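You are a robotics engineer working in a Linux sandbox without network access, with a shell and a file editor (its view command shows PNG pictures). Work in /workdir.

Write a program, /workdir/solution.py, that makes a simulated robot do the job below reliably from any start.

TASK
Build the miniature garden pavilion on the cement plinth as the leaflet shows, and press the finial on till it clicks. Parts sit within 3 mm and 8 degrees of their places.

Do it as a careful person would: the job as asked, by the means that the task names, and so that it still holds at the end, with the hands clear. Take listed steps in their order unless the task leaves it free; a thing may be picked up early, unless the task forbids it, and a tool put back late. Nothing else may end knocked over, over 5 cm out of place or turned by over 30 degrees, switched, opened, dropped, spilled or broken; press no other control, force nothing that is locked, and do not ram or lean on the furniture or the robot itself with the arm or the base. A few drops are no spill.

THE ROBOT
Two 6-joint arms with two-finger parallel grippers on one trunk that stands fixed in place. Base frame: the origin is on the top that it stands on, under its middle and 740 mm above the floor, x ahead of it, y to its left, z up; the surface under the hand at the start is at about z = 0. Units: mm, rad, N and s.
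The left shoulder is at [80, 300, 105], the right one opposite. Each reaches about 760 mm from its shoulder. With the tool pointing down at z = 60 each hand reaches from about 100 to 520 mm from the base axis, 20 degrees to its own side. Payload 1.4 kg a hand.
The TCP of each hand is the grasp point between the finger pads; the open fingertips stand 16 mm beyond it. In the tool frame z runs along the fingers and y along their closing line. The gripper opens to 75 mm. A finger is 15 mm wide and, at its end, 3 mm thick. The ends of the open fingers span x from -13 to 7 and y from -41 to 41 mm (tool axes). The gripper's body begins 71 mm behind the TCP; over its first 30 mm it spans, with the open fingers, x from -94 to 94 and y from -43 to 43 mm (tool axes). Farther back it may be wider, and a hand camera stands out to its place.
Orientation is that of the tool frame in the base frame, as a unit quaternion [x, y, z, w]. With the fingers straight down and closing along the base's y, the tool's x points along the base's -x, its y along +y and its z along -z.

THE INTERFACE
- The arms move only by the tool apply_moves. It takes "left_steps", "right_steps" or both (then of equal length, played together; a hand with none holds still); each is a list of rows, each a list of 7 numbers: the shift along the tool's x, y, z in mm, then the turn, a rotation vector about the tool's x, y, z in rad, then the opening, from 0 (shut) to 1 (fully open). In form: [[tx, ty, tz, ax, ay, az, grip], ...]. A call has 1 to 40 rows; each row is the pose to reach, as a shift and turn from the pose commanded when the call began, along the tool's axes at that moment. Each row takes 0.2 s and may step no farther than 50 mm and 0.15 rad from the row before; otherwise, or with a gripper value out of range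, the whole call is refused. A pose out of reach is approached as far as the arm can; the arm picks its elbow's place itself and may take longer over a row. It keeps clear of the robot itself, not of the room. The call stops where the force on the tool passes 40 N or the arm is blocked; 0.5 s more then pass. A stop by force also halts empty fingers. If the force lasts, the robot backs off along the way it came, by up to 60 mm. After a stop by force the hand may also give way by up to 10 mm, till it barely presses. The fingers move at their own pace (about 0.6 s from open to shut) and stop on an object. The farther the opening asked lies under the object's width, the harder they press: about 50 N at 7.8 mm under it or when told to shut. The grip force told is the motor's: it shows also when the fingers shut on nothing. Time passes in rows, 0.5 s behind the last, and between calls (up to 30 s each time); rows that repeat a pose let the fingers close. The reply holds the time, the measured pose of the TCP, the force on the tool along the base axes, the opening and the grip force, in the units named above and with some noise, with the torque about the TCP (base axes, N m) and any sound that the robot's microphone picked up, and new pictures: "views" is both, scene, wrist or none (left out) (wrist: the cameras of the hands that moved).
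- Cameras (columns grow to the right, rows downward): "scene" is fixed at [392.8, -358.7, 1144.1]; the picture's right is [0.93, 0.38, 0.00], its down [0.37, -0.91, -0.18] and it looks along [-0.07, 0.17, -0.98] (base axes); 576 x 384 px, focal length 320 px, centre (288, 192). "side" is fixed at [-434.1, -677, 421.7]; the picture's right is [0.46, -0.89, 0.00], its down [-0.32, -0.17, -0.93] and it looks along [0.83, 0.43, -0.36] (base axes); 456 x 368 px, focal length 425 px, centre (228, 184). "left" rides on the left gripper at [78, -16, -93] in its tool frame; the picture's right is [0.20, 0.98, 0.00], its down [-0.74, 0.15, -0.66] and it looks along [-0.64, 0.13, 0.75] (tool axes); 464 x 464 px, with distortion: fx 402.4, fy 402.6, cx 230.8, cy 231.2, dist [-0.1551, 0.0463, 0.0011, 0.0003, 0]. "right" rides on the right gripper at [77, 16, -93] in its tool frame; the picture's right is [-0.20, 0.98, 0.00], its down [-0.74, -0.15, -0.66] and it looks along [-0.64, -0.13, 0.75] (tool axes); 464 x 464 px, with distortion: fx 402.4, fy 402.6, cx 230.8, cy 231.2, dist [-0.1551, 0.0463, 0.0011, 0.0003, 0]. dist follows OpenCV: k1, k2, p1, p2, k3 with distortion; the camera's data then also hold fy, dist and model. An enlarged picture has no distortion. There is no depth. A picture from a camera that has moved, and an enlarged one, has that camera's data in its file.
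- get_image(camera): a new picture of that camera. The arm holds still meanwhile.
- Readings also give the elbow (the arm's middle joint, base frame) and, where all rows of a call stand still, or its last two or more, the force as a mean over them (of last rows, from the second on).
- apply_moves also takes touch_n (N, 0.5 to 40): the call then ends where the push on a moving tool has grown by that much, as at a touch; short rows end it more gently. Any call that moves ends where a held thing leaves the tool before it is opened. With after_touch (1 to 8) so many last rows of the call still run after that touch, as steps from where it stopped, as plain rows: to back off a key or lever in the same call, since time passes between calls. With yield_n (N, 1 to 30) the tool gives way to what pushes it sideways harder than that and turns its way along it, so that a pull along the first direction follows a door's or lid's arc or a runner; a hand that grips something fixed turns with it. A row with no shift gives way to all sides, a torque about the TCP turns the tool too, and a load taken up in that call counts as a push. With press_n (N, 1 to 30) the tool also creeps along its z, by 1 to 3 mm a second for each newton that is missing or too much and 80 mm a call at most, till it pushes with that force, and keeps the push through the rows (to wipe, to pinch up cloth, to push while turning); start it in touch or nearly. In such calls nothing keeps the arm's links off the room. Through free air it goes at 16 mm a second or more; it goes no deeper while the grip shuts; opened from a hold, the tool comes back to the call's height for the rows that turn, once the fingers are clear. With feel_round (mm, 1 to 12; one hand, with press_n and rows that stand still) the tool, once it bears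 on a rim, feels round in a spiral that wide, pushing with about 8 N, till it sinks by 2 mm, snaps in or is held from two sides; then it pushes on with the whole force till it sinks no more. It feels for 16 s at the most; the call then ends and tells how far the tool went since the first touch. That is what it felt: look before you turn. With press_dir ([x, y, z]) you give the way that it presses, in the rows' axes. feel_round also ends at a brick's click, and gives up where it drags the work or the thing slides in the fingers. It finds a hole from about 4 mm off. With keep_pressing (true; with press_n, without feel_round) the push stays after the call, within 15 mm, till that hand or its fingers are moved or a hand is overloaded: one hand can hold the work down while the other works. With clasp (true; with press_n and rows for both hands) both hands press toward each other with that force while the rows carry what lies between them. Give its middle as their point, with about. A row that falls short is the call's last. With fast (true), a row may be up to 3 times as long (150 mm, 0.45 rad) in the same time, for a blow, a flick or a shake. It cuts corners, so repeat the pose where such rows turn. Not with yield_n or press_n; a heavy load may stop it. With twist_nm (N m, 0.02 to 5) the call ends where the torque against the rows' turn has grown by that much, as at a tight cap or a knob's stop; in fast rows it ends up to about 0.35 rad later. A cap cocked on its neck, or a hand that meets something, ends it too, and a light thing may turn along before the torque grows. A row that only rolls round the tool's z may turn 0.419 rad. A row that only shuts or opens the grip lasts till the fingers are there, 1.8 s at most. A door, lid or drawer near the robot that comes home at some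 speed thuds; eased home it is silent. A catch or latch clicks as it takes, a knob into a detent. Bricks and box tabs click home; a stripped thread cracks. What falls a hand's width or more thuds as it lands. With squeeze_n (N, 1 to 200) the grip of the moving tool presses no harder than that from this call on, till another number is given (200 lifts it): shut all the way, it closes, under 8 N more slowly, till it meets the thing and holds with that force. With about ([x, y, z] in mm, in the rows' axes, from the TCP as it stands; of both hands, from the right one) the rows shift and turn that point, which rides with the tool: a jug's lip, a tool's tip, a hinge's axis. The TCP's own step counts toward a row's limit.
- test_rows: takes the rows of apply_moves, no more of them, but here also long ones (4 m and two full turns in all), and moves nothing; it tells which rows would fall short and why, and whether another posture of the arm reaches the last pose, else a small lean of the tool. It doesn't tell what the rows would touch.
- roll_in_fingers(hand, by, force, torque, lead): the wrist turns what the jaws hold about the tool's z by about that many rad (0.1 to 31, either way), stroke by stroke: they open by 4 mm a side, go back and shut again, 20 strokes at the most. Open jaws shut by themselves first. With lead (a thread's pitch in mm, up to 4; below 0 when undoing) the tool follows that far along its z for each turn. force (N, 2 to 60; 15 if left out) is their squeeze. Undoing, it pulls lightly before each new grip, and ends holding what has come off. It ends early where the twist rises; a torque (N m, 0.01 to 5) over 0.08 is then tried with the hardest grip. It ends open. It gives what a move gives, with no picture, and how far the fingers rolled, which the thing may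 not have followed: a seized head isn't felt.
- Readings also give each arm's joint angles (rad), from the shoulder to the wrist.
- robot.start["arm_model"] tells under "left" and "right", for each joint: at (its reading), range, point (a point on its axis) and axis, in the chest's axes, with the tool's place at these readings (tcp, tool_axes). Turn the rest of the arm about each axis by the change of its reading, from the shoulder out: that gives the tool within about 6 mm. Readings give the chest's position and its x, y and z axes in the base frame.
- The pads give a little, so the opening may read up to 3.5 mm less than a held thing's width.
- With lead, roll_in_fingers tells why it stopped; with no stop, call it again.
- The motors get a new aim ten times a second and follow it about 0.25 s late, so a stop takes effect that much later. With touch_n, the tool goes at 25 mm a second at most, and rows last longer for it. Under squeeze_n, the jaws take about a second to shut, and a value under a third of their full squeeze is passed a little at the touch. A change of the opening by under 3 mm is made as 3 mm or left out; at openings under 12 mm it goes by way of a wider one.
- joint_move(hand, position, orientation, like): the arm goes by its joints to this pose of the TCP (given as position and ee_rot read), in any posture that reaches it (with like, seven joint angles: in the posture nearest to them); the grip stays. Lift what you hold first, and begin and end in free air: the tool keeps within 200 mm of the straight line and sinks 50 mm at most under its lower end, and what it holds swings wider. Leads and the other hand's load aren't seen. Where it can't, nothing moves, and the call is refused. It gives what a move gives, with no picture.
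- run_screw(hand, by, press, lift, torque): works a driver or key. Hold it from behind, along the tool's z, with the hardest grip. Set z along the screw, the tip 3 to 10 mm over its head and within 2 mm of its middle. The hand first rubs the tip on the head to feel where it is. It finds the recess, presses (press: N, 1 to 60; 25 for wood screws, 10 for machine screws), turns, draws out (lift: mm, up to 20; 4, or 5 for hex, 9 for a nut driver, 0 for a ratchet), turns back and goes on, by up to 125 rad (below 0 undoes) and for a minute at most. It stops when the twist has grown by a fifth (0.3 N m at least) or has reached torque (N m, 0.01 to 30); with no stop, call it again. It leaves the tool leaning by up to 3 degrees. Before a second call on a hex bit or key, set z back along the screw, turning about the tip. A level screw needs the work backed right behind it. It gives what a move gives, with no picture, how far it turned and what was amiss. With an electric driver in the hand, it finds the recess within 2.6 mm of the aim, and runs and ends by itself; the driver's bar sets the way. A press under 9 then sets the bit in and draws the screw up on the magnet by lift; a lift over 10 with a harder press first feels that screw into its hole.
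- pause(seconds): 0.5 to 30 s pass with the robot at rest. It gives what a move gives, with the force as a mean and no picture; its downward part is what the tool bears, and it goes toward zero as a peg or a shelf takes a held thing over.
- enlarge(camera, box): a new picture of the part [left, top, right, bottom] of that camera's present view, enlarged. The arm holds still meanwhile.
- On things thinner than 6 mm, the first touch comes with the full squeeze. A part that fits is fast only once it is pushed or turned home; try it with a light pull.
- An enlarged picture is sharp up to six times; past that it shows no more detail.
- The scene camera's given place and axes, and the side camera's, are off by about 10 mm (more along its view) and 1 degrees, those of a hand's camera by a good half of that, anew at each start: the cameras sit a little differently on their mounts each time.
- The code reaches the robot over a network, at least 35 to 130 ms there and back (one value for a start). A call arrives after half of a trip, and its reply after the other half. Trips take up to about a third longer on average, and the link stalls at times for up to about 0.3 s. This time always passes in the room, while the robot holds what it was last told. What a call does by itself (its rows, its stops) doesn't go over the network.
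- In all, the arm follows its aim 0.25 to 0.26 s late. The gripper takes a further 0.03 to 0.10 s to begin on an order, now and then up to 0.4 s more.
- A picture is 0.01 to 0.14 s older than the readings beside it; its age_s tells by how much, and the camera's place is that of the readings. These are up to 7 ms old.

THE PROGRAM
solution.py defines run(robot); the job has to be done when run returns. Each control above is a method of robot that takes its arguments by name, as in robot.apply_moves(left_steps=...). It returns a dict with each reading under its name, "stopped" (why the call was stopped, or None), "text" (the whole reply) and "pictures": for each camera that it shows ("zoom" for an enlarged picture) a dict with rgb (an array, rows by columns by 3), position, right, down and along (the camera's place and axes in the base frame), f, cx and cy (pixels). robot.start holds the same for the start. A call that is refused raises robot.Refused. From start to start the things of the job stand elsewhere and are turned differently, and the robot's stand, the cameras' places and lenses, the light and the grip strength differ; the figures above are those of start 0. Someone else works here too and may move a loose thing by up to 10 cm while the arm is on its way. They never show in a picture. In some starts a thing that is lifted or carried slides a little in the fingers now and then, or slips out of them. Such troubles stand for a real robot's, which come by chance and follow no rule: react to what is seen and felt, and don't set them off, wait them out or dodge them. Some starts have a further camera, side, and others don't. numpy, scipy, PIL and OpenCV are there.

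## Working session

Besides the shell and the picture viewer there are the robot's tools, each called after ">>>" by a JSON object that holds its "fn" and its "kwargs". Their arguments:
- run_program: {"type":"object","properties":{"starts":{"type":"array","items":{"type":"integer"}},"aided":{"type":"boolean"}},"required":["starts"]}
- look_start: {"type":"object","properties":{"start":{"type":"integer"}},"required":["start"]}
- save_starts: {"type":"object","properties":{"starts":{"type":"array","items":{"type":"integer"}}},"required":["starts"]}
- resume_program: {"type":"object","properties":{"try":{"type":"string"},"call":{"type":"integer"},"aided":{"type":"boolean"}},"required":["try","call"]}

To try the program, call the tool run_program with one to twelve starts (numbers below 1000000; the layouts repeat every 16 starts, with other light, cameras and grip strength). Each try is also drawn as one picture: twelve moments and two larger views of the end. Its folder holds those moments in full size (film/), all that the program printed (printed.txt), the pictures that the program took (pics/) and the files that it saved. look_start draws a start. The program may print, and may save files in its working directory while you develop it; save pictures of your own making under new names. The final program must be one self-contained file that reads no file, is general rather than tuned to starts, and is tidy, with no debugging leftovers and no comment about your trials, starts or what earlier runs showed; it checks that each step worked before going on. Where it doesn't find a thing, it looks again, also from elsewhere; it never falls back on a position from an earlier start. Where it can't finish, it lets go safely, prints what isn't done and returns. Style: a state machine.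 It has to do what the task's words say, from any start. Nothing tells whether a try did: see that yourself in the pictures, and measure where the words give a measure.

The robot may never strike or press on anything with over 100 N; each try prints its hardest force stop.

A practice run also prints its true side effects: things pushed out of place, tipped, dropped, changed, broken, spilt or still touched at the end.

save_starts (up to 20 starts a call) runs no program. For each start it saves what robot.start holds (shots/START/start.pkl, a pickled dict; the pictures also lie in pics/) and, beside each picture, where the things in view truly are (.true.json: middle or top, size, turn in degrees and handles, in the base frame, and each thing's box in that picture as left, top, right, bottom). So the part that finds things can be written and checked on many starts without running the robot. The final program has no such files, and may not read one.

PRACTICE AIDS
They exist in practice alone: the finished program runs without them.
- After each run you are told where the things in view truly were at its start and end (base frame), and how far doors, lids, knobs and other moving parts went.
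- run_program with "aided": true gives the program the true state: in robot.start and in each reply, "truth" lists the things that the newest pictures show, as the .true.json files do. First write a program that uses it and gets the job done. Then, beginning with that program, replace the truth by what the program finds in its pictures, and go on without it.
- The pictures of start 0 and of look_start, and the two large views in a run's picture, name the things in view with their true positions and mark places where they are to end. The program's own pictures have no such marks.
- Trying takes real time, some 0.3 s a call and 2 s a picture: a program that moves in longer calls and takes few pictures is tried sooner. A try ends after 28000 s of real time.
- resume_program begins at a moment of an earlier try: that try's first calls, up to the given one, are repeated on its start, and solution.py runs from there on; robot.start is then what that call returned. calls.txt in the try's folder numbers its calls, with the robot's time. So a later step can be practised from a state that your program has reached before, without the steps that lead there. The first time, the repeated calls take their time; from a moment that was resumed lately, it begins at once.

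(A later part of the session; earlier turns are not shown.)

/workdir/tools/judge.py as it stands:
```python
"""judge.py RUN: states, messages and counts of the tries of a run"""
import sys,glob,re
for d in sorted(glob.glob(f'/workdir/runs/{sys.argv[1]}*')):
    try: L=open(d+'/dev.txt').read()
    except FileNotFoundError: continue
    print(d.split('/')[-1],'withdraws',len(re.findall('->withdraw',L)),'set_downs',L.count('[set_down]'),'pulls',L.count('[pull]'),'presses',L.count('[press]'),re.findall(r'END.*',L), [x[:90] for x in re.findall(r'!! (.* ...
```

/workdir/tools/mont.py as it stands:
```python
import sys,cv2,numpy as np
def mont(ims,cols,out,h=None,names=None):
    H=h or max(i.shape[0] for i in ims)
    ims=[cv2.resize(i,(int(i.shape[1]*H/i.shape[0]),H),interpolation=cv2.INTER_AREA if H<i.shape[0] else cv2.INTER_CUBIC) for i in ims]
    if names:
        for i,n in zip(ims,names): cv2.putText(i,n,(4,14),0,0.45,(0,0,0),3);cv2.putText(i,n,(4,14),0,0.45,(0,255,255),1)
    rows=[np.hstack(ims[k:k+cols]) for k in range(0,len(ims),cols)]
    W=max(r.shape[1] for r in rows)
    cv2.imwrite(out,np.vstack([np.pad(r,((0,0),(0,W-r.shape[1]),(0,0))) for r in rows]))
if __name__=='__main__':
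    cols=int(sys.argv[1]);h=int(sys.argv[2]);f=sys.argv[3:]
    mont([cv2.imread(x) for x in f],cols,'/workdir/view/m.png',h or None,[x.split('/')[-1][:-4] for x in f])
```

```bash
cd /workdir; python3 tools/judge.py 047; grep -E "find plinth|  plinth \(|\[pull|\[hook|>> " runs/047_start139/dev.txt | cut -c1-200 | head -20; grep -E " plinth m.*\((-?[0-9]{2}|-?[3-9])\.|plinth m.*\([-0-9.]+ (-?[0-9]{2}|-?[3-9])\." runs/047_start139/dev.txt | cut -c1-120 | head; echo; grep -v -E "runup|picture moved" runs/047_start131/dev.txt | sed -n '/The large roof is in/,/\[bring/p' | cut -c1-150 | head -70
```

```text
047_start130 withdraws 0 set_downs 1 pulls 0 presses 1 ['END 894 calls 1 tries rss 439'] []
047_start131 withdraws 19 set_downs 2 pulls 0 presses 1 ['END 1613 calls 1 tries rss 475'] []
047_start133 withdraws 0 set_downs 0 pulls 0 presses 2 ['END 1126 calls 1 tries rss 452'] ['apply_moves None {\'right hand out of reach, approached as far as the arm can\': "row 3 (row']
047_start136 withdraws 1 set_downs 1 pulls 0 presses 1 ['END 823 calls 1 tries rss 444'] []
047_start137 withdraws 0 set_downs 1 pulls 0 presses 1 ['END 824 calls 1 tries rss 393'] []
047_start138 withdraws 0 set_downs 0 pulls 2 presses 1 ['END 1185 calls 1 tries rss 453'] []
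047_start139 withdraws 1 set_downs 0 pulls 1 presses 1 ['END 905 calls 1 tries rss 442'] []
047_start140 withdraws 0 set_downs 0 pulls 0 presses 1 ['END 884 calls 1 tries rss 436'] ['apply_moves stopped in row 8 (right hand): the held thing left the tool; the commanded pos']
  24    find plinth True (486.8 -231.6 15.0) yaw -4 lean 0
  96 >> The step block is in its place.
 141 >> The drum stool is in its place.
 195 >> The drum stool is in its place.
 232 >> The miniature table is in its place.
 280   plinth (0.0 0.0 0.0 0.0 0.0 0.0) goal (0.0 0.0 0.0 0.0 -0.0 -23.0) ('right', '(50.0 65.0 34.0)', '(37.5 -33.1 0.0)', 160)
 280 [hook] t=332 call=253 rss 442
 289 [pull] t=376 call=259 rss 442
 307   plinth (18.8 -23.7 0.0 -0.1 -0.0 -20.2) goal (0.0 0.0 0.0 0.0 -0.0 -23.0) None
 355 >> The grooved post is in its place.
 397 >> The grooved post is in its place.
 451 >> The grooved post is in its place.
 496 >> The grooved post is in its place.
 556 >> The lattice screen is in its place.
 625 >> The low railing is in its place.
 683 >> The low railing is in its place.
 735 >> The beam frame is in its place.
 781 >> The large roof is in its place.
 825 >> The small roof is in its place.
 893 >> The finial is in its place.
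  75     v25 plinth m0.75 n313 s3 (-14.1 1.9 1.6 -1.8 1.2 -0.1)
 121     v47 plinth m0.80 n374 s3 (4.9 3.9 -3.7 0.0 -0.5 -0.4)
 302     v112 plinth m0.57 n224 s1 (-0.5 -6.3 -0.1 -0.0 -0.0 -5.3)
 334     v122 plinth m0.67 n274 s11 (26.4 -0.1 -0.3 0.1 -0.1 0.3)

1267 >> The large roof is in its place.
1267   checked (-0.9 -1.5 0.3 -0.3 -0.2 -0.2) at (321.7 88.3 146.6)
1267 [choose] t=1780 call=1416 rss 443
1268   errand small roof right tilt 40 hold (0.0 0.0 35.0) cost 7.6 drop 0 place (0.0 0.0 171.5)
1268 [pick] t=1780 call=1416 rss 443
1272   grip 38 37.6
1274     v629 small roof False m0.40 n102 (0.60 0.81)
1274     v629 small roof m0.53 n86 s3 (-0.3 -1.8 -0.0 -1.2 1.1 3.9)
1274    find small roof True (407.5 -428.5 24.5) yaw -37 lean 0
1274 [choose] t=1800 call=1421 rss 443
1275   errand small roof right tilt 40 hold (0.0 0.0 35.0) cost 7.8 drop 0 place (0.0 0.0 171.5)
1275 [pick] t=1800 call=1421 rss 443
1275   grip 38 37.6
1276     v630 small roof False m0.38 n97 (0.34 0.68)
1277    find small roof False  
1277 >> pick: the small roof is not where it was
1277 [recover] t=1804 call=1424 rss 443
1278 [survey] t=1807 call=1426 rss 443
1284     v632 leaflet m0.75 n248 s15 (1.1 -0.8 0.9 0.4 0.3 -0.0)
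1284     v632 plinth m0.68 n218 s4 (0.9 0.7 -0.2 0.0 -0.0 -0.1)
1284     v632 parts holder m0.95 n135 s0 (-0.1 0.4 -0.1 0.0 -0.0 -0.0)
1285     v632 finial False m0.46 n21 (1.00 0.65)
1285     v632 small roof m0.86 n102 s0 (-0.1 -0.1 -0.2 0.2 0.1 2.7)
1285    find small roof True (398.1 -400.9 24.5) yaw -34 lean 0
1287     v633 finial m0.56 n57 s0 (0.1 0.1 0.3 -0.1 0.5 -0.0)
1287    find finial True (272.7 -98.7 7.0) yaw -83 lean 97
1287 [choose] t=1818 call=1438 rss 443
1287   errand small roof right tilt 50 hold (0.0 0.0 35.0) cost 9.1 drop 0 place (0.0 0.0 171.5)
1287 [pick] t=1818 call=1438 rss 443
1288   grip 38 37.6
1290     v634 small roof None m0.48 n81 (0.48 0.68)
1290    find small roof False  
1290 >> pick: the small roof is not where it was
1290 [recover] t=1831 call=1442 rss 443
1291 [survey] t=1835 call=1444 rss 443
1297     v636 leaflet m0.76 n248 s14 (1.1 -0.7 0.8 0.4 0.3 -0.0)
1297     v636 plinth m0.67 n218 s1 (0.2 0.2 -0.1 0.0 0.0 -0.0)
1297     v636 parts holder m0.95 n135 s0 (-0.0 0.0 -0.1 0.0 -0.0 -0.0)
1298     v636 finial False m0.43 n21 (1.00 0.66)
1299     v636 small roof m0.86 n101 s0 (0.2 -0.3 -0.1 0.2 0.0 0.1)
1299    find small roof True (398.1 -401.0 24.5) yaw -34 lean 0
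1300     v637 finial m0.57 n58 s0 (0.1 0.1 0.3 0.0 0.4 0.0)
1300    find finial True (272.7 -98.7 7.0) yaw -83 lean 97
1300 [choose] t=1845 call=1456 rss 443
1300   errand small roof right tilt 40 hold (0.0 0.0 35.0) cost 11.9 drop 0 place (0.0 0.0 171.5)
1300 [pick] t=1845 call=1456 rss 443
1302   grip 38 37.6
1303     v638 small roof False m0.33 n93 (0.59 0.70)
1304    find small roof False  
1304 >> pick: the small roof is not where it was
1304 [recover] t=1858 call=1460 rss 443
1305 [survey] t=1861 call=1462 rss 443
1311     v640 leaflet m0.77 n248 s13 (1.0 -0.7 0.8 0.4 0.3 -0.0)
1311     v640 plinth m0.68 n218 s1 (0.2 0.1 -0.1 0.0 0.0 -0.0)
1311     v640 parts holder m0.95 n135 s0 (-0.0 0.0 -0.1 0.0 -0.0 -0.0)
1312     v640 finial False m0.47 n21 (1.00 0.66)
1312     v640 small roof m0.89 n117 s3 (2.0 0.8 -0.1 0.2 0.0 -7.4)
1312    find small roof True (398.1 -401.1 24.5) yaw -34 lean 0
1314     v641 finial m0.57 n58 s0 (0.1 0.0 0.3 -0.1 0.4 -0.0)
1314    find finial True (272.7 -98.7 7.0) yaw -83 lean 97
1314 [choose] t=1874 call=1474 rss 443
1318   errand small roof right tilt 0 hold (0.0 0.0 32.0) cost 12.2 drop 0.0 place None
1318 [pick] t=1874 call=1474 rss 475
1320   grip 38 37.6
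1322     v642 small roof False m0.54 n191 (0.90 0.90)
1322     v642 small roof m0.83 n195 s23 (6.2 -4.3 5.3 -1.1 -0.8 0.0)
1322    find small roof True (401.9 -407.0 24.6) yaw -34 lean 0
1323     v643 small roof m0.78 n250 s16 (-1.1 -1.7 2.1 -0.3 -0.2 -0.0)
1325     v644 small roof m0.85 n243 s9 (1.0 -1.1 1.2 -0.3 -0.3 -0.1)
1326     v645 small roof m0.89 n248 s6 (-0.5 1.5 0.9 -0.2 -0.2 0.1)
```

```bash
cd /workdir && grep -v -E "runup|picture moved" runs/047_start139/dev.txt | sed -n '/ 307   plinth/,/v124/p' | cut -c1-130; python3 tools/mont.py 3 420 runs/047_start131/v{629,630,634,638,642,643}.jpg
```

```text
 307   plinth (18.8 -23.7 0.0 -0.1 -0.0 -20.2) goal (0.0 0.0 0.0 0.0 -0.0 -23.0) None
 307 [choose] t=402 call=288 rss 442
 310   errand grooved post right tilt 30 hold (0.0 0.0 58.0) cost 8.6 drop 0 place (50.0 50.0 18.0)
 310 [pick] t=402 call=289 rss 442
 310   grip 38 37.9
 312     v113 parts holder m0.97 n42 s0 (0.2 -0.1 -0.2 -0.0 -0.0 -0.0)
 312     v113 grooved post m0.81 n224 s1 (0.2 0.1 0.0 -0.1 0.0 -0.5)
 314     v114 parts holder m0.87 n39 s0 (0.1 0.1 0.1 0.0 -0.0 -0.0)
 314     v114 grooved post m0.71 n273 s1 (0.1 0.2 0.0 -0.1 0.1 0.2)
 315     v115 parts holder m0.79 n178 s6 (0.9 0.7 -0.0 0.1 -0.0 -0.0)
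 315     v115 grooved post m0.71 n297 s2 (0.3 -0.2 0.1 -0.1 0.1 0.2)
 317     v116 parts holder m0.80 n178 s6 (-0.5 0.0 -0.4 0.1 -0.0 0.0)
 317     v116 grooved post m0.70 n298 s8 (-0.6 -0.2 0.2 0.0 -0.1 0.0)
 318     v117 parts holder m0.84 n179 s1 (-0.1 0.2 -0.2 0.0 -0.0 -0.0)
 318     v117 grooved post m0.74 n299 s0 (-0.1 -0.0 0.1 0.0 0.0 0.1)
 320     v118 parts holder m0.82 n174 s1 (0.1 -0.0 -0.2 0.0 -0.0 0.0)
 320     v118 grooved post m0.74 n297 s0 (-0.0 -0.2 0.2 -0.0 0.0 0.0)
 321   grip 0 15.3
 323     v119 grooved post m0.78 n226 s2 (-0.3 -0.7 0.4 -0.5 0.1 -0.0)
 323 [bring] t=435 call=306 rss 442
 326     v120 plinth None m0.24 n85 (0.00 0.00)
 326     v120 grooved post m0.77 n230 s1 (-0.3 0.1 0.3 0.0 -0.2 -0.0)
 327     v121 plinth m0.53 n171 s1 (-0.6 -0.1 -0.1 -0.0 0.0 0.1)
 328     v121 grooved post m0.79 n229 s1 (-0.5 0.1 0.3 0.1 -0.1 -0.0)
 334     v122 plinth m0.67 n274 s11 (26.4 -0.1 -0.3 0.1 -0.1 0.3)
 335     v123 plinth m0.69 n368 s0 (0.4 -0.7 -0.2 -0.1 0.0 -0.1)
 335     v123 grooved post m0.78 n166 s2 (-1.3 -0.9 -0.5 -0.0 0.1 -0.0)
 336     v124 plinth m0.81 n193 s2 (-1.2 0.6 0.1 -0.0 0.1 -0.2)
```

View /workdir/view/m.png

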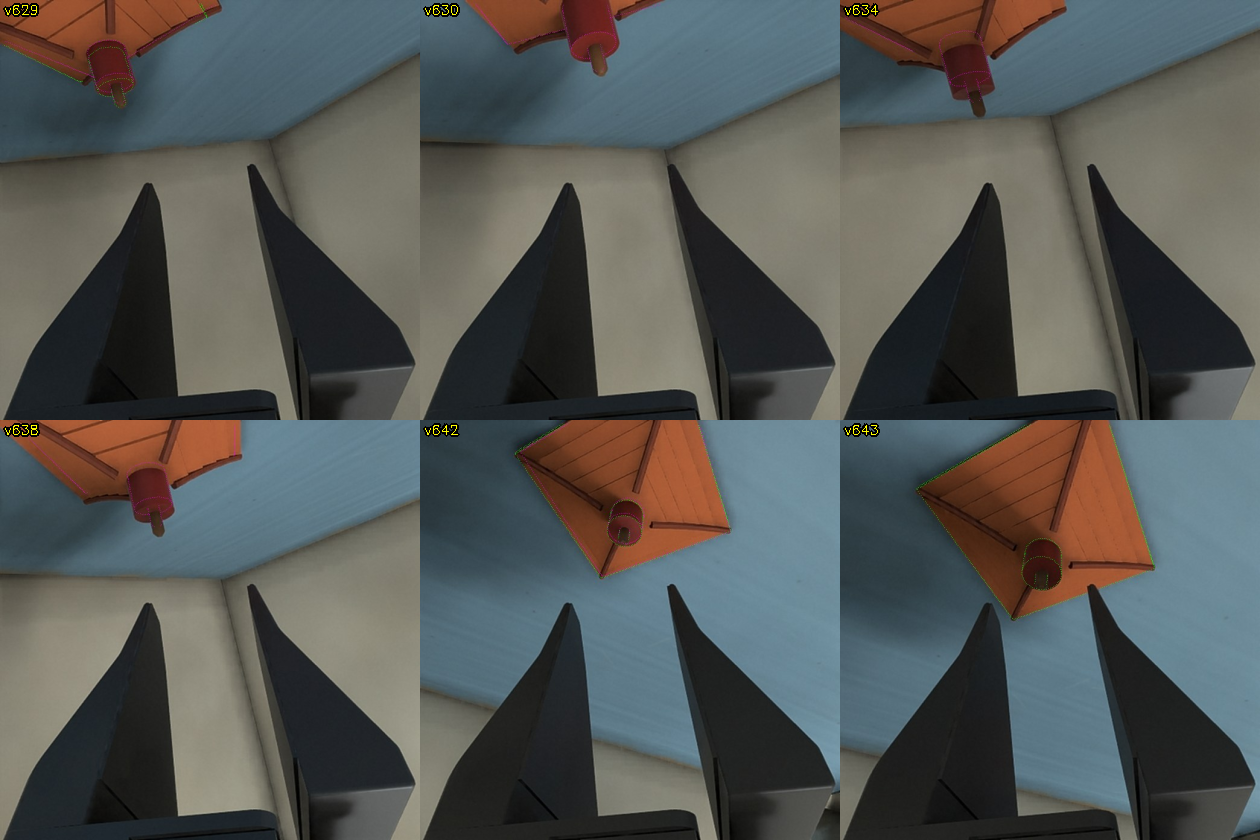

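```bash
cd /workdir && grep -v -E "runup|picture moved" runs/047_start139/dev.txt | sed -n '/ 280 \[hook/,/ 307   plinth/p' | cut -c1-130; python3 tools/mont.py 3 420 runs/047_start139/v{108,111,112,120,121,122}.jpg; cat src/75_pull.py
```

```text
 280 [hook] t=332 call=253 rss 442
 287   grip 0 0.0
 288     v110 plinth m0.88 n234 s1 (0.1 -0.4 0.1 -0.1 0.0 -0.0)
 289     v111 plinth m0.84 n304 s4 (0.0 -0.8 -0.1 -0.1 -0.1 -0.1)
 289 [pull] t=376 call=259 rss 442
 291      strive (3.7 -3.0 0.1) F(0.1 -1.4 0.7)
 291      strive (8.3 -2.5 -1.8) F(-7.8 -1.2 -1.1)
 292      strive (12.0 -6.1 -2.1) F(-9.0 -0.1 0.3)
 293      strive (15.5 -9.7 -2.0) F(-12.0 1.6 1.2)
 293      strive (10.7 -7.0 -1.2) F(-10.0 1.7 2.1)
 294      strive (12.0 -9.5 -0.9) F(-13.5 2.7 3.1)
 295      strive (-3.1 -0.1 -0.3) F(-13.5 2.6 2.2)
 296      strive (-2.3 -2.1 -0.2) F(-13.8 3.1 1.3)
 297      strive (1.7 -5.4 -0.1) F(-10.7 3.6 3.0)
 297      strive (-17.0 20.4 -0.8) F(-9.9 1.0 0.6)
 298      strive (-16.6 17.0 -0.9) F(-5.9 -1.5 0.5)
 298      strive (-17.2 19.1 -1.0) F(-2.5 -3.0 -0.9)
 299      strive (-16.6 18.2 -1.2) F(0.3 -6.8 0.0)
 302     v112 plinth m0.57 n224 s1 (-0.5 -6.3 -0.1 -0.0 -0.0 -5.3)
 302 [choose] t=402 call=277 rss 442
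 302 [judge_plinth] t=402 call=277 rss 442
 307   plinth (18.8 -23.7 0.0 -0.1 -0.0 -20.2) goal (0.0 0.0 0.0 0.0 -0.0 -23.0) None


# ----------------------------------------------------------------------------
# A panel that stands square across the arm's reach, and far, can't be put in.
# Then the plinth is drawn a little nearer and turned, by its empty sockets.
# ----------------------------------------------------------------------------

PLINTH_MIDDLE = flat_pose(0, -15)
MOST_SHIFT, MOST_TURN = 42.0, 26 * DEG
SLIDING_RADIUS, PULL_PLAY = 95.0, 5.0


def panel_costs(world, middles):
    """What the hardest panel would cost with the plinth's middle at each of these poses, once the posts stand in it."""
    plinth, here, costs = world.plinth, world.plinth.local, []
    used = [part for part in world.parts if part.known and part.kind is POST]
    posts, panels = LEAFLET_STEPS[2], LEAFLET_STEPS[3] + LEAFLET_STEPS[4]
    for part in used:
        part.known = False
    picks = {(arm, kind): np.min([pick_costs(world, arm, part)[0] for part in world.parts if part.kind is kind], 0)
             for arm in world.arms for kind in (SCREEN, RAILING)}
    for middle in middles:
        plinth.local = middle @ inverse(PLINTH_MIDDLE)
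        costs.append(max(min(np.min(picks[arm, place.kind] + put_costs(world, arm, place, posts)[0]) for arm in world.arms) for place in panels))
    plinth.local = here
    for part in used:
        part.known = True
    return np.array(costs)


def plinth_fits(room, middles):
    """Whether the plinth is clear of other things with its middle at each of these poses."""
    corners = rectangle(164, 194)
    outline = at_height(np.linspace(corners, np.roll(corners, 1, 0), 20).reshape(-1, 2), 6)
    return room.freedom(carry(middles, outline), 1) > 0


def better_stand(world):
    """The pose for the plinth's middle, close to the present one, at which the panels are easiest to put in."""
    here, room = world.plinth.T @ PLINTH_MIDDLE, world.room(world.arms[0], without=[world.plinth])
    inward = unit(min((arm.chain.base - here[:3, 3] for arm in world.arms), key=length) * [1, 1, 0])
    moves = np.array([(shift, degrees) for shift in (0, 17, 34) for degrees in (-23, -16, 0, 16, 23)])
    middles = shifted(here @ flat_pose(0, 0, 0, moves[:, 1] * DEG), inward * moves[:, :1])
    costs = np.where(plinth_fits(room, middles), panel_costs(world, middles) + np.abs(moves) @ [1 / 25, 1 / 25], np.inf)
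    return middles[costs.argmin()] if np.isfinite(costs.min()) else here


def dragged(middles, socket, way, steps=6):
    """The poses that the plinth's middle passes through as a socket, given from that middle, is drawn along a way."""
    passed = []
    for _ in range(steps):
        arm = (middles[..., :3, :3] @ socket[..., None])[..., 0] * [1, 1, 0]
        angle = np.cross(arm, way / steps)[..., 2] / (SLIDING_RADIUS ** 2 + (arm ** 2).sum(-1))
        middles = pose(spin(Z, angle) @ middles[..., :3, :3], middles[..., :3, 3] + way / steps - angle[..., None] * np.cross(Z, arm))
        passed.append(middles)
    return np.stack(passed, -3)


class Pull:
    """One pull on the plinth with shut fingers. pick: the tool's pose in the plinth's frame, just over the socket."""
    grasp = None

    def __init__(self, arm, part, pick, socket, way):
        self.arm, self.part, self.pick, self.socket, self.way = arm, part, pick, socket, way


def plan_pull(world, origin, goal):
    """The first of the two pulls that bring the plinth's middle nearest to goal without straying far from origin."""
    plinth, pulls = world.plinth, []
    for corner in at_height(CORNERS, TIER + 4):
        R = tool_axes(np.arange(4)[:, None] * np.pi / 2, np.arange(0, 31, 10) * DEG).reshape(-1, 3, 3)
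        picks = pose(R, corner - R @ (16 * Z))
        costs = np.array([approach_costs(arm, world.room(arm), plinth.T @ picks, 4, 0) for arm in world.arms]) - 8 * R[:, 2, 2]
        side, k = np.unravel_index(costs.argmin(), costs.shape)
        arm, ways = world.arms[side], np.vstack([at_height(circle(r, n=16), 0) for r in (12, 24, 36, 50)])
        ends = arm.solve(shifted((plinth.T @ picks[k])[None].repeat(len(ways), 0), ways - 11 * Z))
        free = np.isfinite(costs.min() + arm.chain.strain(ends))
        free[free] = np.isfinite(world.room(arm, without=[plinth]).cost(arm, ends[free], 0))
        pulls += [Pull(arm, plinth, picks[k], corner - PLINTH_MIDDLE[:3, 3], way) for way in ways[free]]
    if not pulls:
        return None

    def apart(A, B):
        return np.linalg.norm(A[..., :2, 3] - B[:2, 3], axis=-1), np.arccos(np.clip(A[..., :3, 0] @ B[:3, 0], -1, 1))

    def miss(middles):
        shift, angle = apart(middles, goal)
        return np.hypot(shift, 200 * angle)

    sockets, ways = np.array([pull.socket for pull in pulls]), np.array([pull.way for pull in pulls])
    first = dragged((plinth.T @ PLINTH_MIDDLE)[None].repeat(len(pulls), 0), sockets, ways)
    second = dragged(first[:, -1:].repeat(len(pulls), 1), sockets, ways, 3)[:, :, -1]
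    shift, angle = apart(first[:, -1], origin)
    allowed = plinth_fits(world.room(world.arms[0], without=[plinth]), first).all(1) & (shift < MOST_SHIFT) & (angle < MOST_TURN)
    scores = np.where(allowed, np.minimum(miss(first[:, -1]), miss(second).min(1) + 4) + 0.3 * miss(first[:, -1]), np.inf)
    return pulls[scores.argmin()] if scores.min() < 1.3 * miss(plinth.T @ PLINTH_MIDDLE) - 10 else None
```

View /workdir/view/m.png

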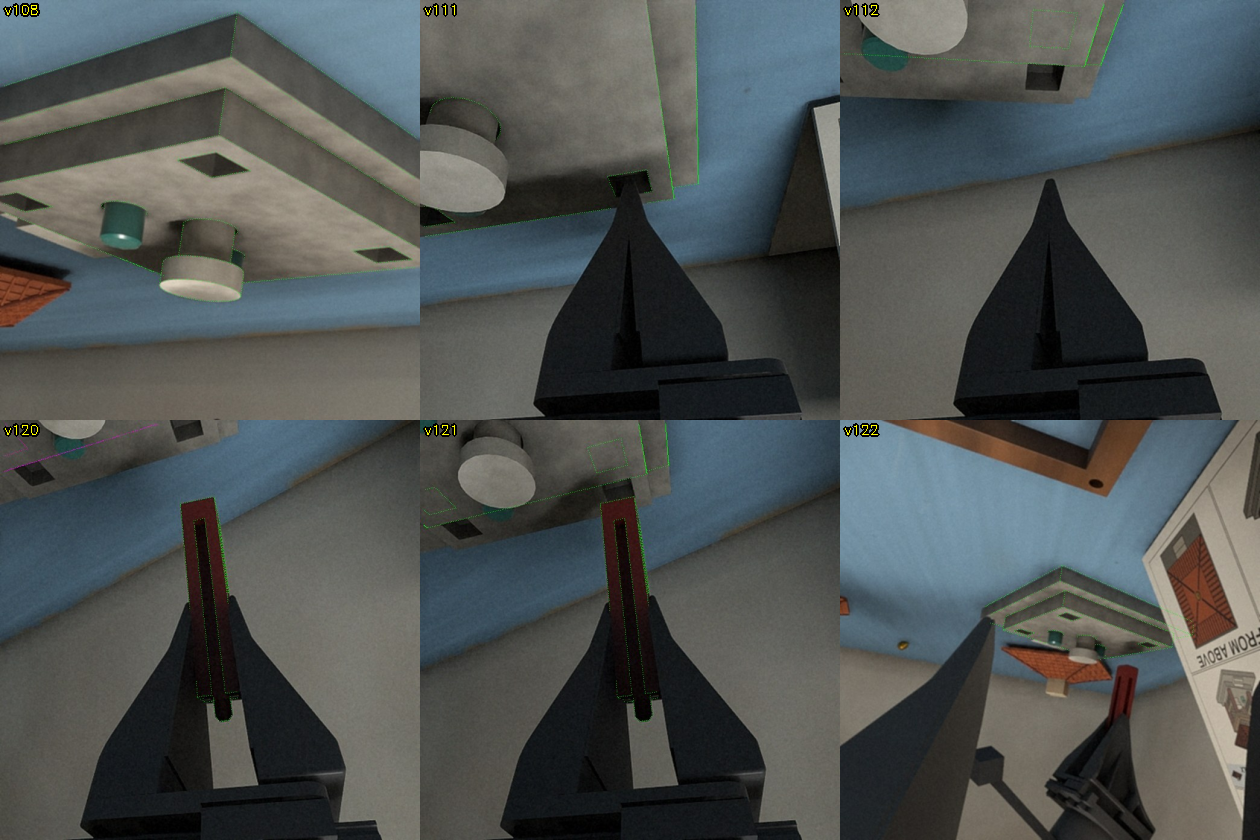

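```bash
cd /workdir && grep -E "errand|->|>>|watcher" runs/047_start131/dev.txt | sed -n '/lattice screen/,/The lattice screen is in/p' | cut -c1-150; grep -E "\->withdraw|>> The" runs/047_start131/dev.txt | cut -c1-60 | awk '/>>/{print n, $0; n=0; next}{n++}' ; grep -E "errand|->|>>|!!|SOUND|\[press" runs/047_start133/dev.txt | sed -n '/errand finial/,$p' | cut -c1-220
```

```text
 634   errand lattice screen left tilt 30 hold (0.0 0.0 58.0) cost 7.3 drop 0 place (0.0 50.0 30.0)
 654   watcher (-304 -175 31) own (-24 121 57)
 661   hover ->dip call=788 (-0.3 -0.1 5.4 0.9 -0.3 0.2) F(0.4 1.1 2.1) runups 2 aim (0.0 0.0)
 664   dip ->withdraw call=791 (3.3 6.2 5.2 2.0 -0.8 -0.2) F(-2.2 1.6 6.2) 
 688   hover ->dip call=814 (-0.3 -1.5 4.0 0.7 -0.3 -0.1) F(0.3 -0.4 4.9) runups 6 aim (-0.7 -0.8)
 691   dip ->withdraw call=817 (4.1 6.1 3.5 1.8 -0.8 -0.3) F(-1.3 1.4 6.7) 
 702   hover ->dip call=828 (-1.8 -0.7 3.7 1.0 -0.4 -0.0) F(-0.9 1.2 2.9) runups 2 aim (-1.5 -1.3)
 705   dip ->withdraw call=831 (1.9 5.7 3.6 1.8 -0.8 -0.2) F(-2.2 2.5 4.8) 
 724   hover ->withdraw call=847 (-0.8 2.5 11.8 2.1 -1.1 0.1) F(0.0 0.4 8.3) runups 4 aim (-2.0 -1.6)
 726 >> withdraw: the lattice screen does not go into its place
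 742   errand lattice screen left tilt 30 hold (0.0 0.0 58.0) cost 17.4 drop 0 place (0.0 50.0 30.0)
 755   watcher (-247 -210 103) own (-24 116 64)
 778   hover ->withdraw call=895 (2.0 5.2 10.2 2.1 -0.8 -0.1) F(-0.5 0.5 7.2) runups 7 aim (0.0 0.0)
 791   hover ->withdraw call=908 (1.3 2.4 11.0 2.0 -1.0 0.2) F(0.1 0.5 7.4) runups 3 aim (-0.7 -0.8)
 834   hover ->withdraw call=943 (-0.0 -2.8 10.6 0.9 -0.7 0.1) F(-0.2 0.4 7.8) runups 10 aim (-1.5 -1.3)
 852   hover ->withdraw call=960 (-0.9 4.3 10.5 2.0 0.5 0.1) F(-0.5 0.8 7.6) runups 4 aim (-1.6 -0.7)
 855 >> withdraw: the lattice screen does not go into its place
 871   errand lattice screen left tilt 40 hold (0.0 0.0 58.0) cost 17.2 drop 0 place (0.0 50.0 30.0)
 885   watcher (-214 -241 39) own (-22 121 48)
 903   hover ->dip call=1005 (-0.7 -0.8 1.8 0.5 0.0 -0.0) F(0.9 0.7 -0.2) runups 6 aim (0.0 0.0)
 908   dip ->withdraw call=1011 (-3.0 9.3 -5.9 1.2 4.4 -0.2) F(-0.7 -1.6 7.5) 
 925   hover ->dip call=1028 (0.3 -1.6 2.2 0.1 -0.1 0.2) F(0.5 0.9 1.6) runups 4 aim (0.8 -0.8)
 929   dip ->withdraw call=1034 (8.8 0.4 -0.5 -0.0 -1.7 -1.1) F(0.9 0.5 9.5) 
 945   hover ->dip call=1052 (-0.0 -1.6 3.0 0.1 -0.2 0.1) F(-0.7 0.3 1.8) runups 4 aim (-0.0 -1.0)
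 946   dip ->sink call=1055 (-1.3 -0.0 -6.0 -0.6 0.6 -0.2) F(0.1 0.4 1.1) 
 958   sink ->release call=1064 (-0.3 -0.7 -79.7 0.2 0.1 0.0) F(0.7 1.9 5.4) 
 962 >> The lattice screen is in its place.
2  248 >> The step block is in its place.
2  339 >> The drum stool is in its place.
0  385 >> The drum stool is in its place.
0  436 >> The miniature table is in its place.
0  495 >> The grooved post is in its place.
0  540 >> The grooved post is in its place.
0  592 >> The grooved post is in its place.
0  633 >> The grooved post is in its place.
10  962 >> The lattice screen is in its place.
1 1042 >> The low railing is in its place.
1 1098 >> The low railing is in its place.
0 1137 >> The beam frame is in its place.
3 1267 >> The large roof is in its place.
0 1385 >> The small roof is in its place.
0 1435 >> The finial is in its place.
0 1436 >> The pavilion is built, and the finial has clicked on
 749   errand finial right tilt 60 hold (0.0 0.0 10.0) cost 10.2 drop 0 place (0.0 0.0 211.5)
 781   hover ->dip call=1065 (-1.4 0.5 3.1 -0.3 -0.5 -0.2) F(-2.3 0.3 1.5) runups 3 aim (0.0 0.0)
 788   dip ->sink call=1068 (0.5 0.0 -6.6 -0.2 2.1 0.0) F(-1.0 -0.3 2.2) 
 792   sink ->press call=1071 (-0.5 -0.4 -7.8 0.0 -0.8 -0.2) F(-1.4 1.9 2.0) 
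 792 [press] t=1174 call=1071 rss 452
 807   !! apply_moves None {'right hand out of reach, approached as far as the arm can': "row 3 (row 3: the arm would meet the robot's body; short by 3.0 mm and 0.017 rad)"}
 820   errand finial left tilt 40 hold (0.0 0.0 18.5) cost 2.6 drop 0.0 place (0.0 0.0 211.5)
 829 [press] t=1230 call=1108 rss 452
 841   SOUND ['heard: snap']
 841   !! apply_moves None {'heard': 'snap'}
 851 >> The finial is in its place.
 852 >> The pavilion is built, and the finial has clicked on.
```

```bash
cd /workdir && ls && wc -l src/* && cat src/75_pull.py
```

```text
__pycache__
dev
old
pics
resume.txt
runs
shots
solution.py
src
start0
tools
view
   106 src/10_geometry.py
   127 src/20_shape.py
   166 src/25_parts.py
    94 src/30_belief.py
   258 src/35_vision.py
   136 src/40_chain.py
   230 src/45_arm.py
   171 src/50_room.py
   370 src/60_world.py
   150 src/70_plan.py
    96 src/75_pull.py
   599 src/80_job.py
  2503 total


# ----------------------------------------------------------------------------
# A panel that stands square across the arm's reach, and far, can't be put in.
# Then the plinth is drawn a little nearer and turned, by its empty sockets.
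# ----------------------------------------------------------------------------

PLINTH_MIDDLE = flat_pose(0, -15)
MOST_SHIFT, MOST_TURN = 42.0, 26 * DEG
SLIDING_RADIUS, PULL_PLAY = 95.0, 5.0


def panel_costs(world, middles):
    """What the hardest panel would cost with the plinth's middle at each of these poses, once the posts stand in it."""
    plinth, here, costs = world.plinth, world.plinth.local, []
    used = [part for part in world.parts if part.known and part.kind is POST]
    posts, panels = LEAFLET_STEPS[2], LEAFLET_STEPS[3] + LEAFLET_STEPS[4]
    for part in used:
        part.known = False
    picks = {(arm, kind): np.min([pick_costs(world, arm, part)[0] for part in world.parts if part.kind is kind], 0)
             for arm in world.arms for kind in (SCREEN, RAILING)}
    for middle in middles:
        plinth.local = middle @ inverse(PLINTH_MIDDLE)
        costs.append(max(min(np.min(picks[arm, place.kind] + put_costs(world, arm, place, posts)[0]) for arm in world.arms) for place in panels))
    plinth.local = here
    for part in used:
        part.known = True
    return np.array(costs)


def plinth_fits(room, middles):
    """Whether the plinth is clear of other things with its middle at each of these poses."""
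    corners = rectangle(164, 194)
    outline = at_height(np.linspace(corners, np.roll(corners, 1, 0), 20).reshape(-1, 2), 6)
    return room.freedom(carry(middles, outline), 1) > 0


def better_stand(world):
    """The pose for the plinth's middle, close to the present one, at which the panels are easiest to put in."""
    here, room = world.plinth.T @ PLINTH_MIDDLE, world.room(world.arms[0], without=[world.plinth])
    inward = unit(min((arm.chain.base - here[:3, 3] for arm in world.arms), key=length) * [1, 1, 0])
    moves = np.array([(shift, degrees) for shift in (0, 17, 34) for degrees in (-23, -16, 0, 16, 23)])
    middles = shifted(here @ flat_pose(0, 0, 0, moves[:, 1] * DEG), inward * moves[:, :1])
    costs = np.where(plinth_fits(room, middles), panel_costs(world, middles) + np.abs(moves) @ [1 / 25, 1 / 25], np.inf)
    return middles[costs.argmin()] if np.isfinite(costs.min()) else here


def dragged(middles, socket, way, steps=6):
    """The poses that the plinth's middle passes through as a socket, given from that middle, is drawn along a way."""
    passed = []
    for _ in range(steps):
        arm = (middles[..., :3, :3] @ socket[..., None])[..., 0] * [1, 1, 0]
        angle = np.cross(arm, way / steps)[..., 2] / (SLIDING_RADIUS ** 2 + (arm ** 2).sum(-1))
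        middles = pose(spin(Z, angle) @ middles[..., :3, :3], middles[..., :3, 3] + way / steps - angle[..., None] * np.cross(Z, arm))
        passed.append(middles)
    return np.stack(passed, -3)


class Pull:
    """One pull on the plinth with shut fingers. pick: the tool's pose in the plinth's frame, just over the socket."""
    grasp = None

    def __init__(self, arm, part, pick, socket, way):
        self.arm, self.part, self.pick, self.socket, self.way = arm, part, pick, socket, way


def plan_pull(world, origin, goal):
    """The first of the two pulls that bring the plinth's middle nearest to goal without straying far from origin."""
    plinth, pulls = world.plinth, []
    for corner in at_height(CORNERS, TIER + 4):
        R = tool_axes(np.arange(4)[:, None] * np.pi / 2, np.arange(0, 31, 10) * DEG).reshape(-1, 3, 3)
        picks = pose(R, corner - R @ (16 * Z))
        costs = np.array([approach_costs(arm, world.room(arm), plinth.T @ picks, 4, 0) for arm in world.arms]) - 8 * R[:, 2, 2]
        side, k = np.unravel_index(costs.argmin(), costs.shape)
        arm, ways = world.arms[side], np.vstack([at_height(circle(r, n=16), 0) for r in (12, 24, 36, 50)])
        ends = arm.solve(shifted((plinth.T @ picks[k])[None].repeat(len(ways), 0), ways - 11 * Z))
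        free = np.isfinite(costs.min() + arm.chain.strain(ends))
        free[free] = np.isfinite(world.room(arm, without=[plinth]).cost(arm, ends[free], 0))
        pulls += [Pull(arm, plinth, picks[k], corner - PLINTH_MIDDLE[:3, 3], way) for way in ways[free]]
    if not pulls:
        return None

    def apart(A, B):
        return np.linalg.norm(A[..., :2, 3] - B[:2, 3], axis=-1), np.arccos(np.clip(A[..., :3, 0] @ B[:3, 0], -1, 1))

    def miss(middles):
        shift, angle = apart(middles, goal)
        return np.hypot(shift, 200 * angle)

    sockets, ways = np.array([pull.socket for pull in pulls]), np.array([pull.way for pull in pulls])
    first = dragged((plinth.T @ PLINTH_MIDDLE)[None].repeat(len(pulls), 0), sockets, ways)
    second = dragged(first[:, -1:].repeat(len(pulls), 1), sockets, ways, 3)[:, :, -1]
    shift, angle = apart(first[:, -1], origin)
    allowed = plinth_fits(world.room(world.arms[0], without=[plinth]), first).all(1) & (shift < MOST_SHIFT) & (angle < MOST_TURN)
    scores = np.where(allowed, np.minimum(miss(first[:, -1]), miss(second).min(1) + 4) + 0.3 * miss(first[:, -1]), np.inf)
    return pulls[scores.argmin()] if scores.min() < 1.3 * miss(plinth.T @ PLINTH_MIDDLE) - 10 else None
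```

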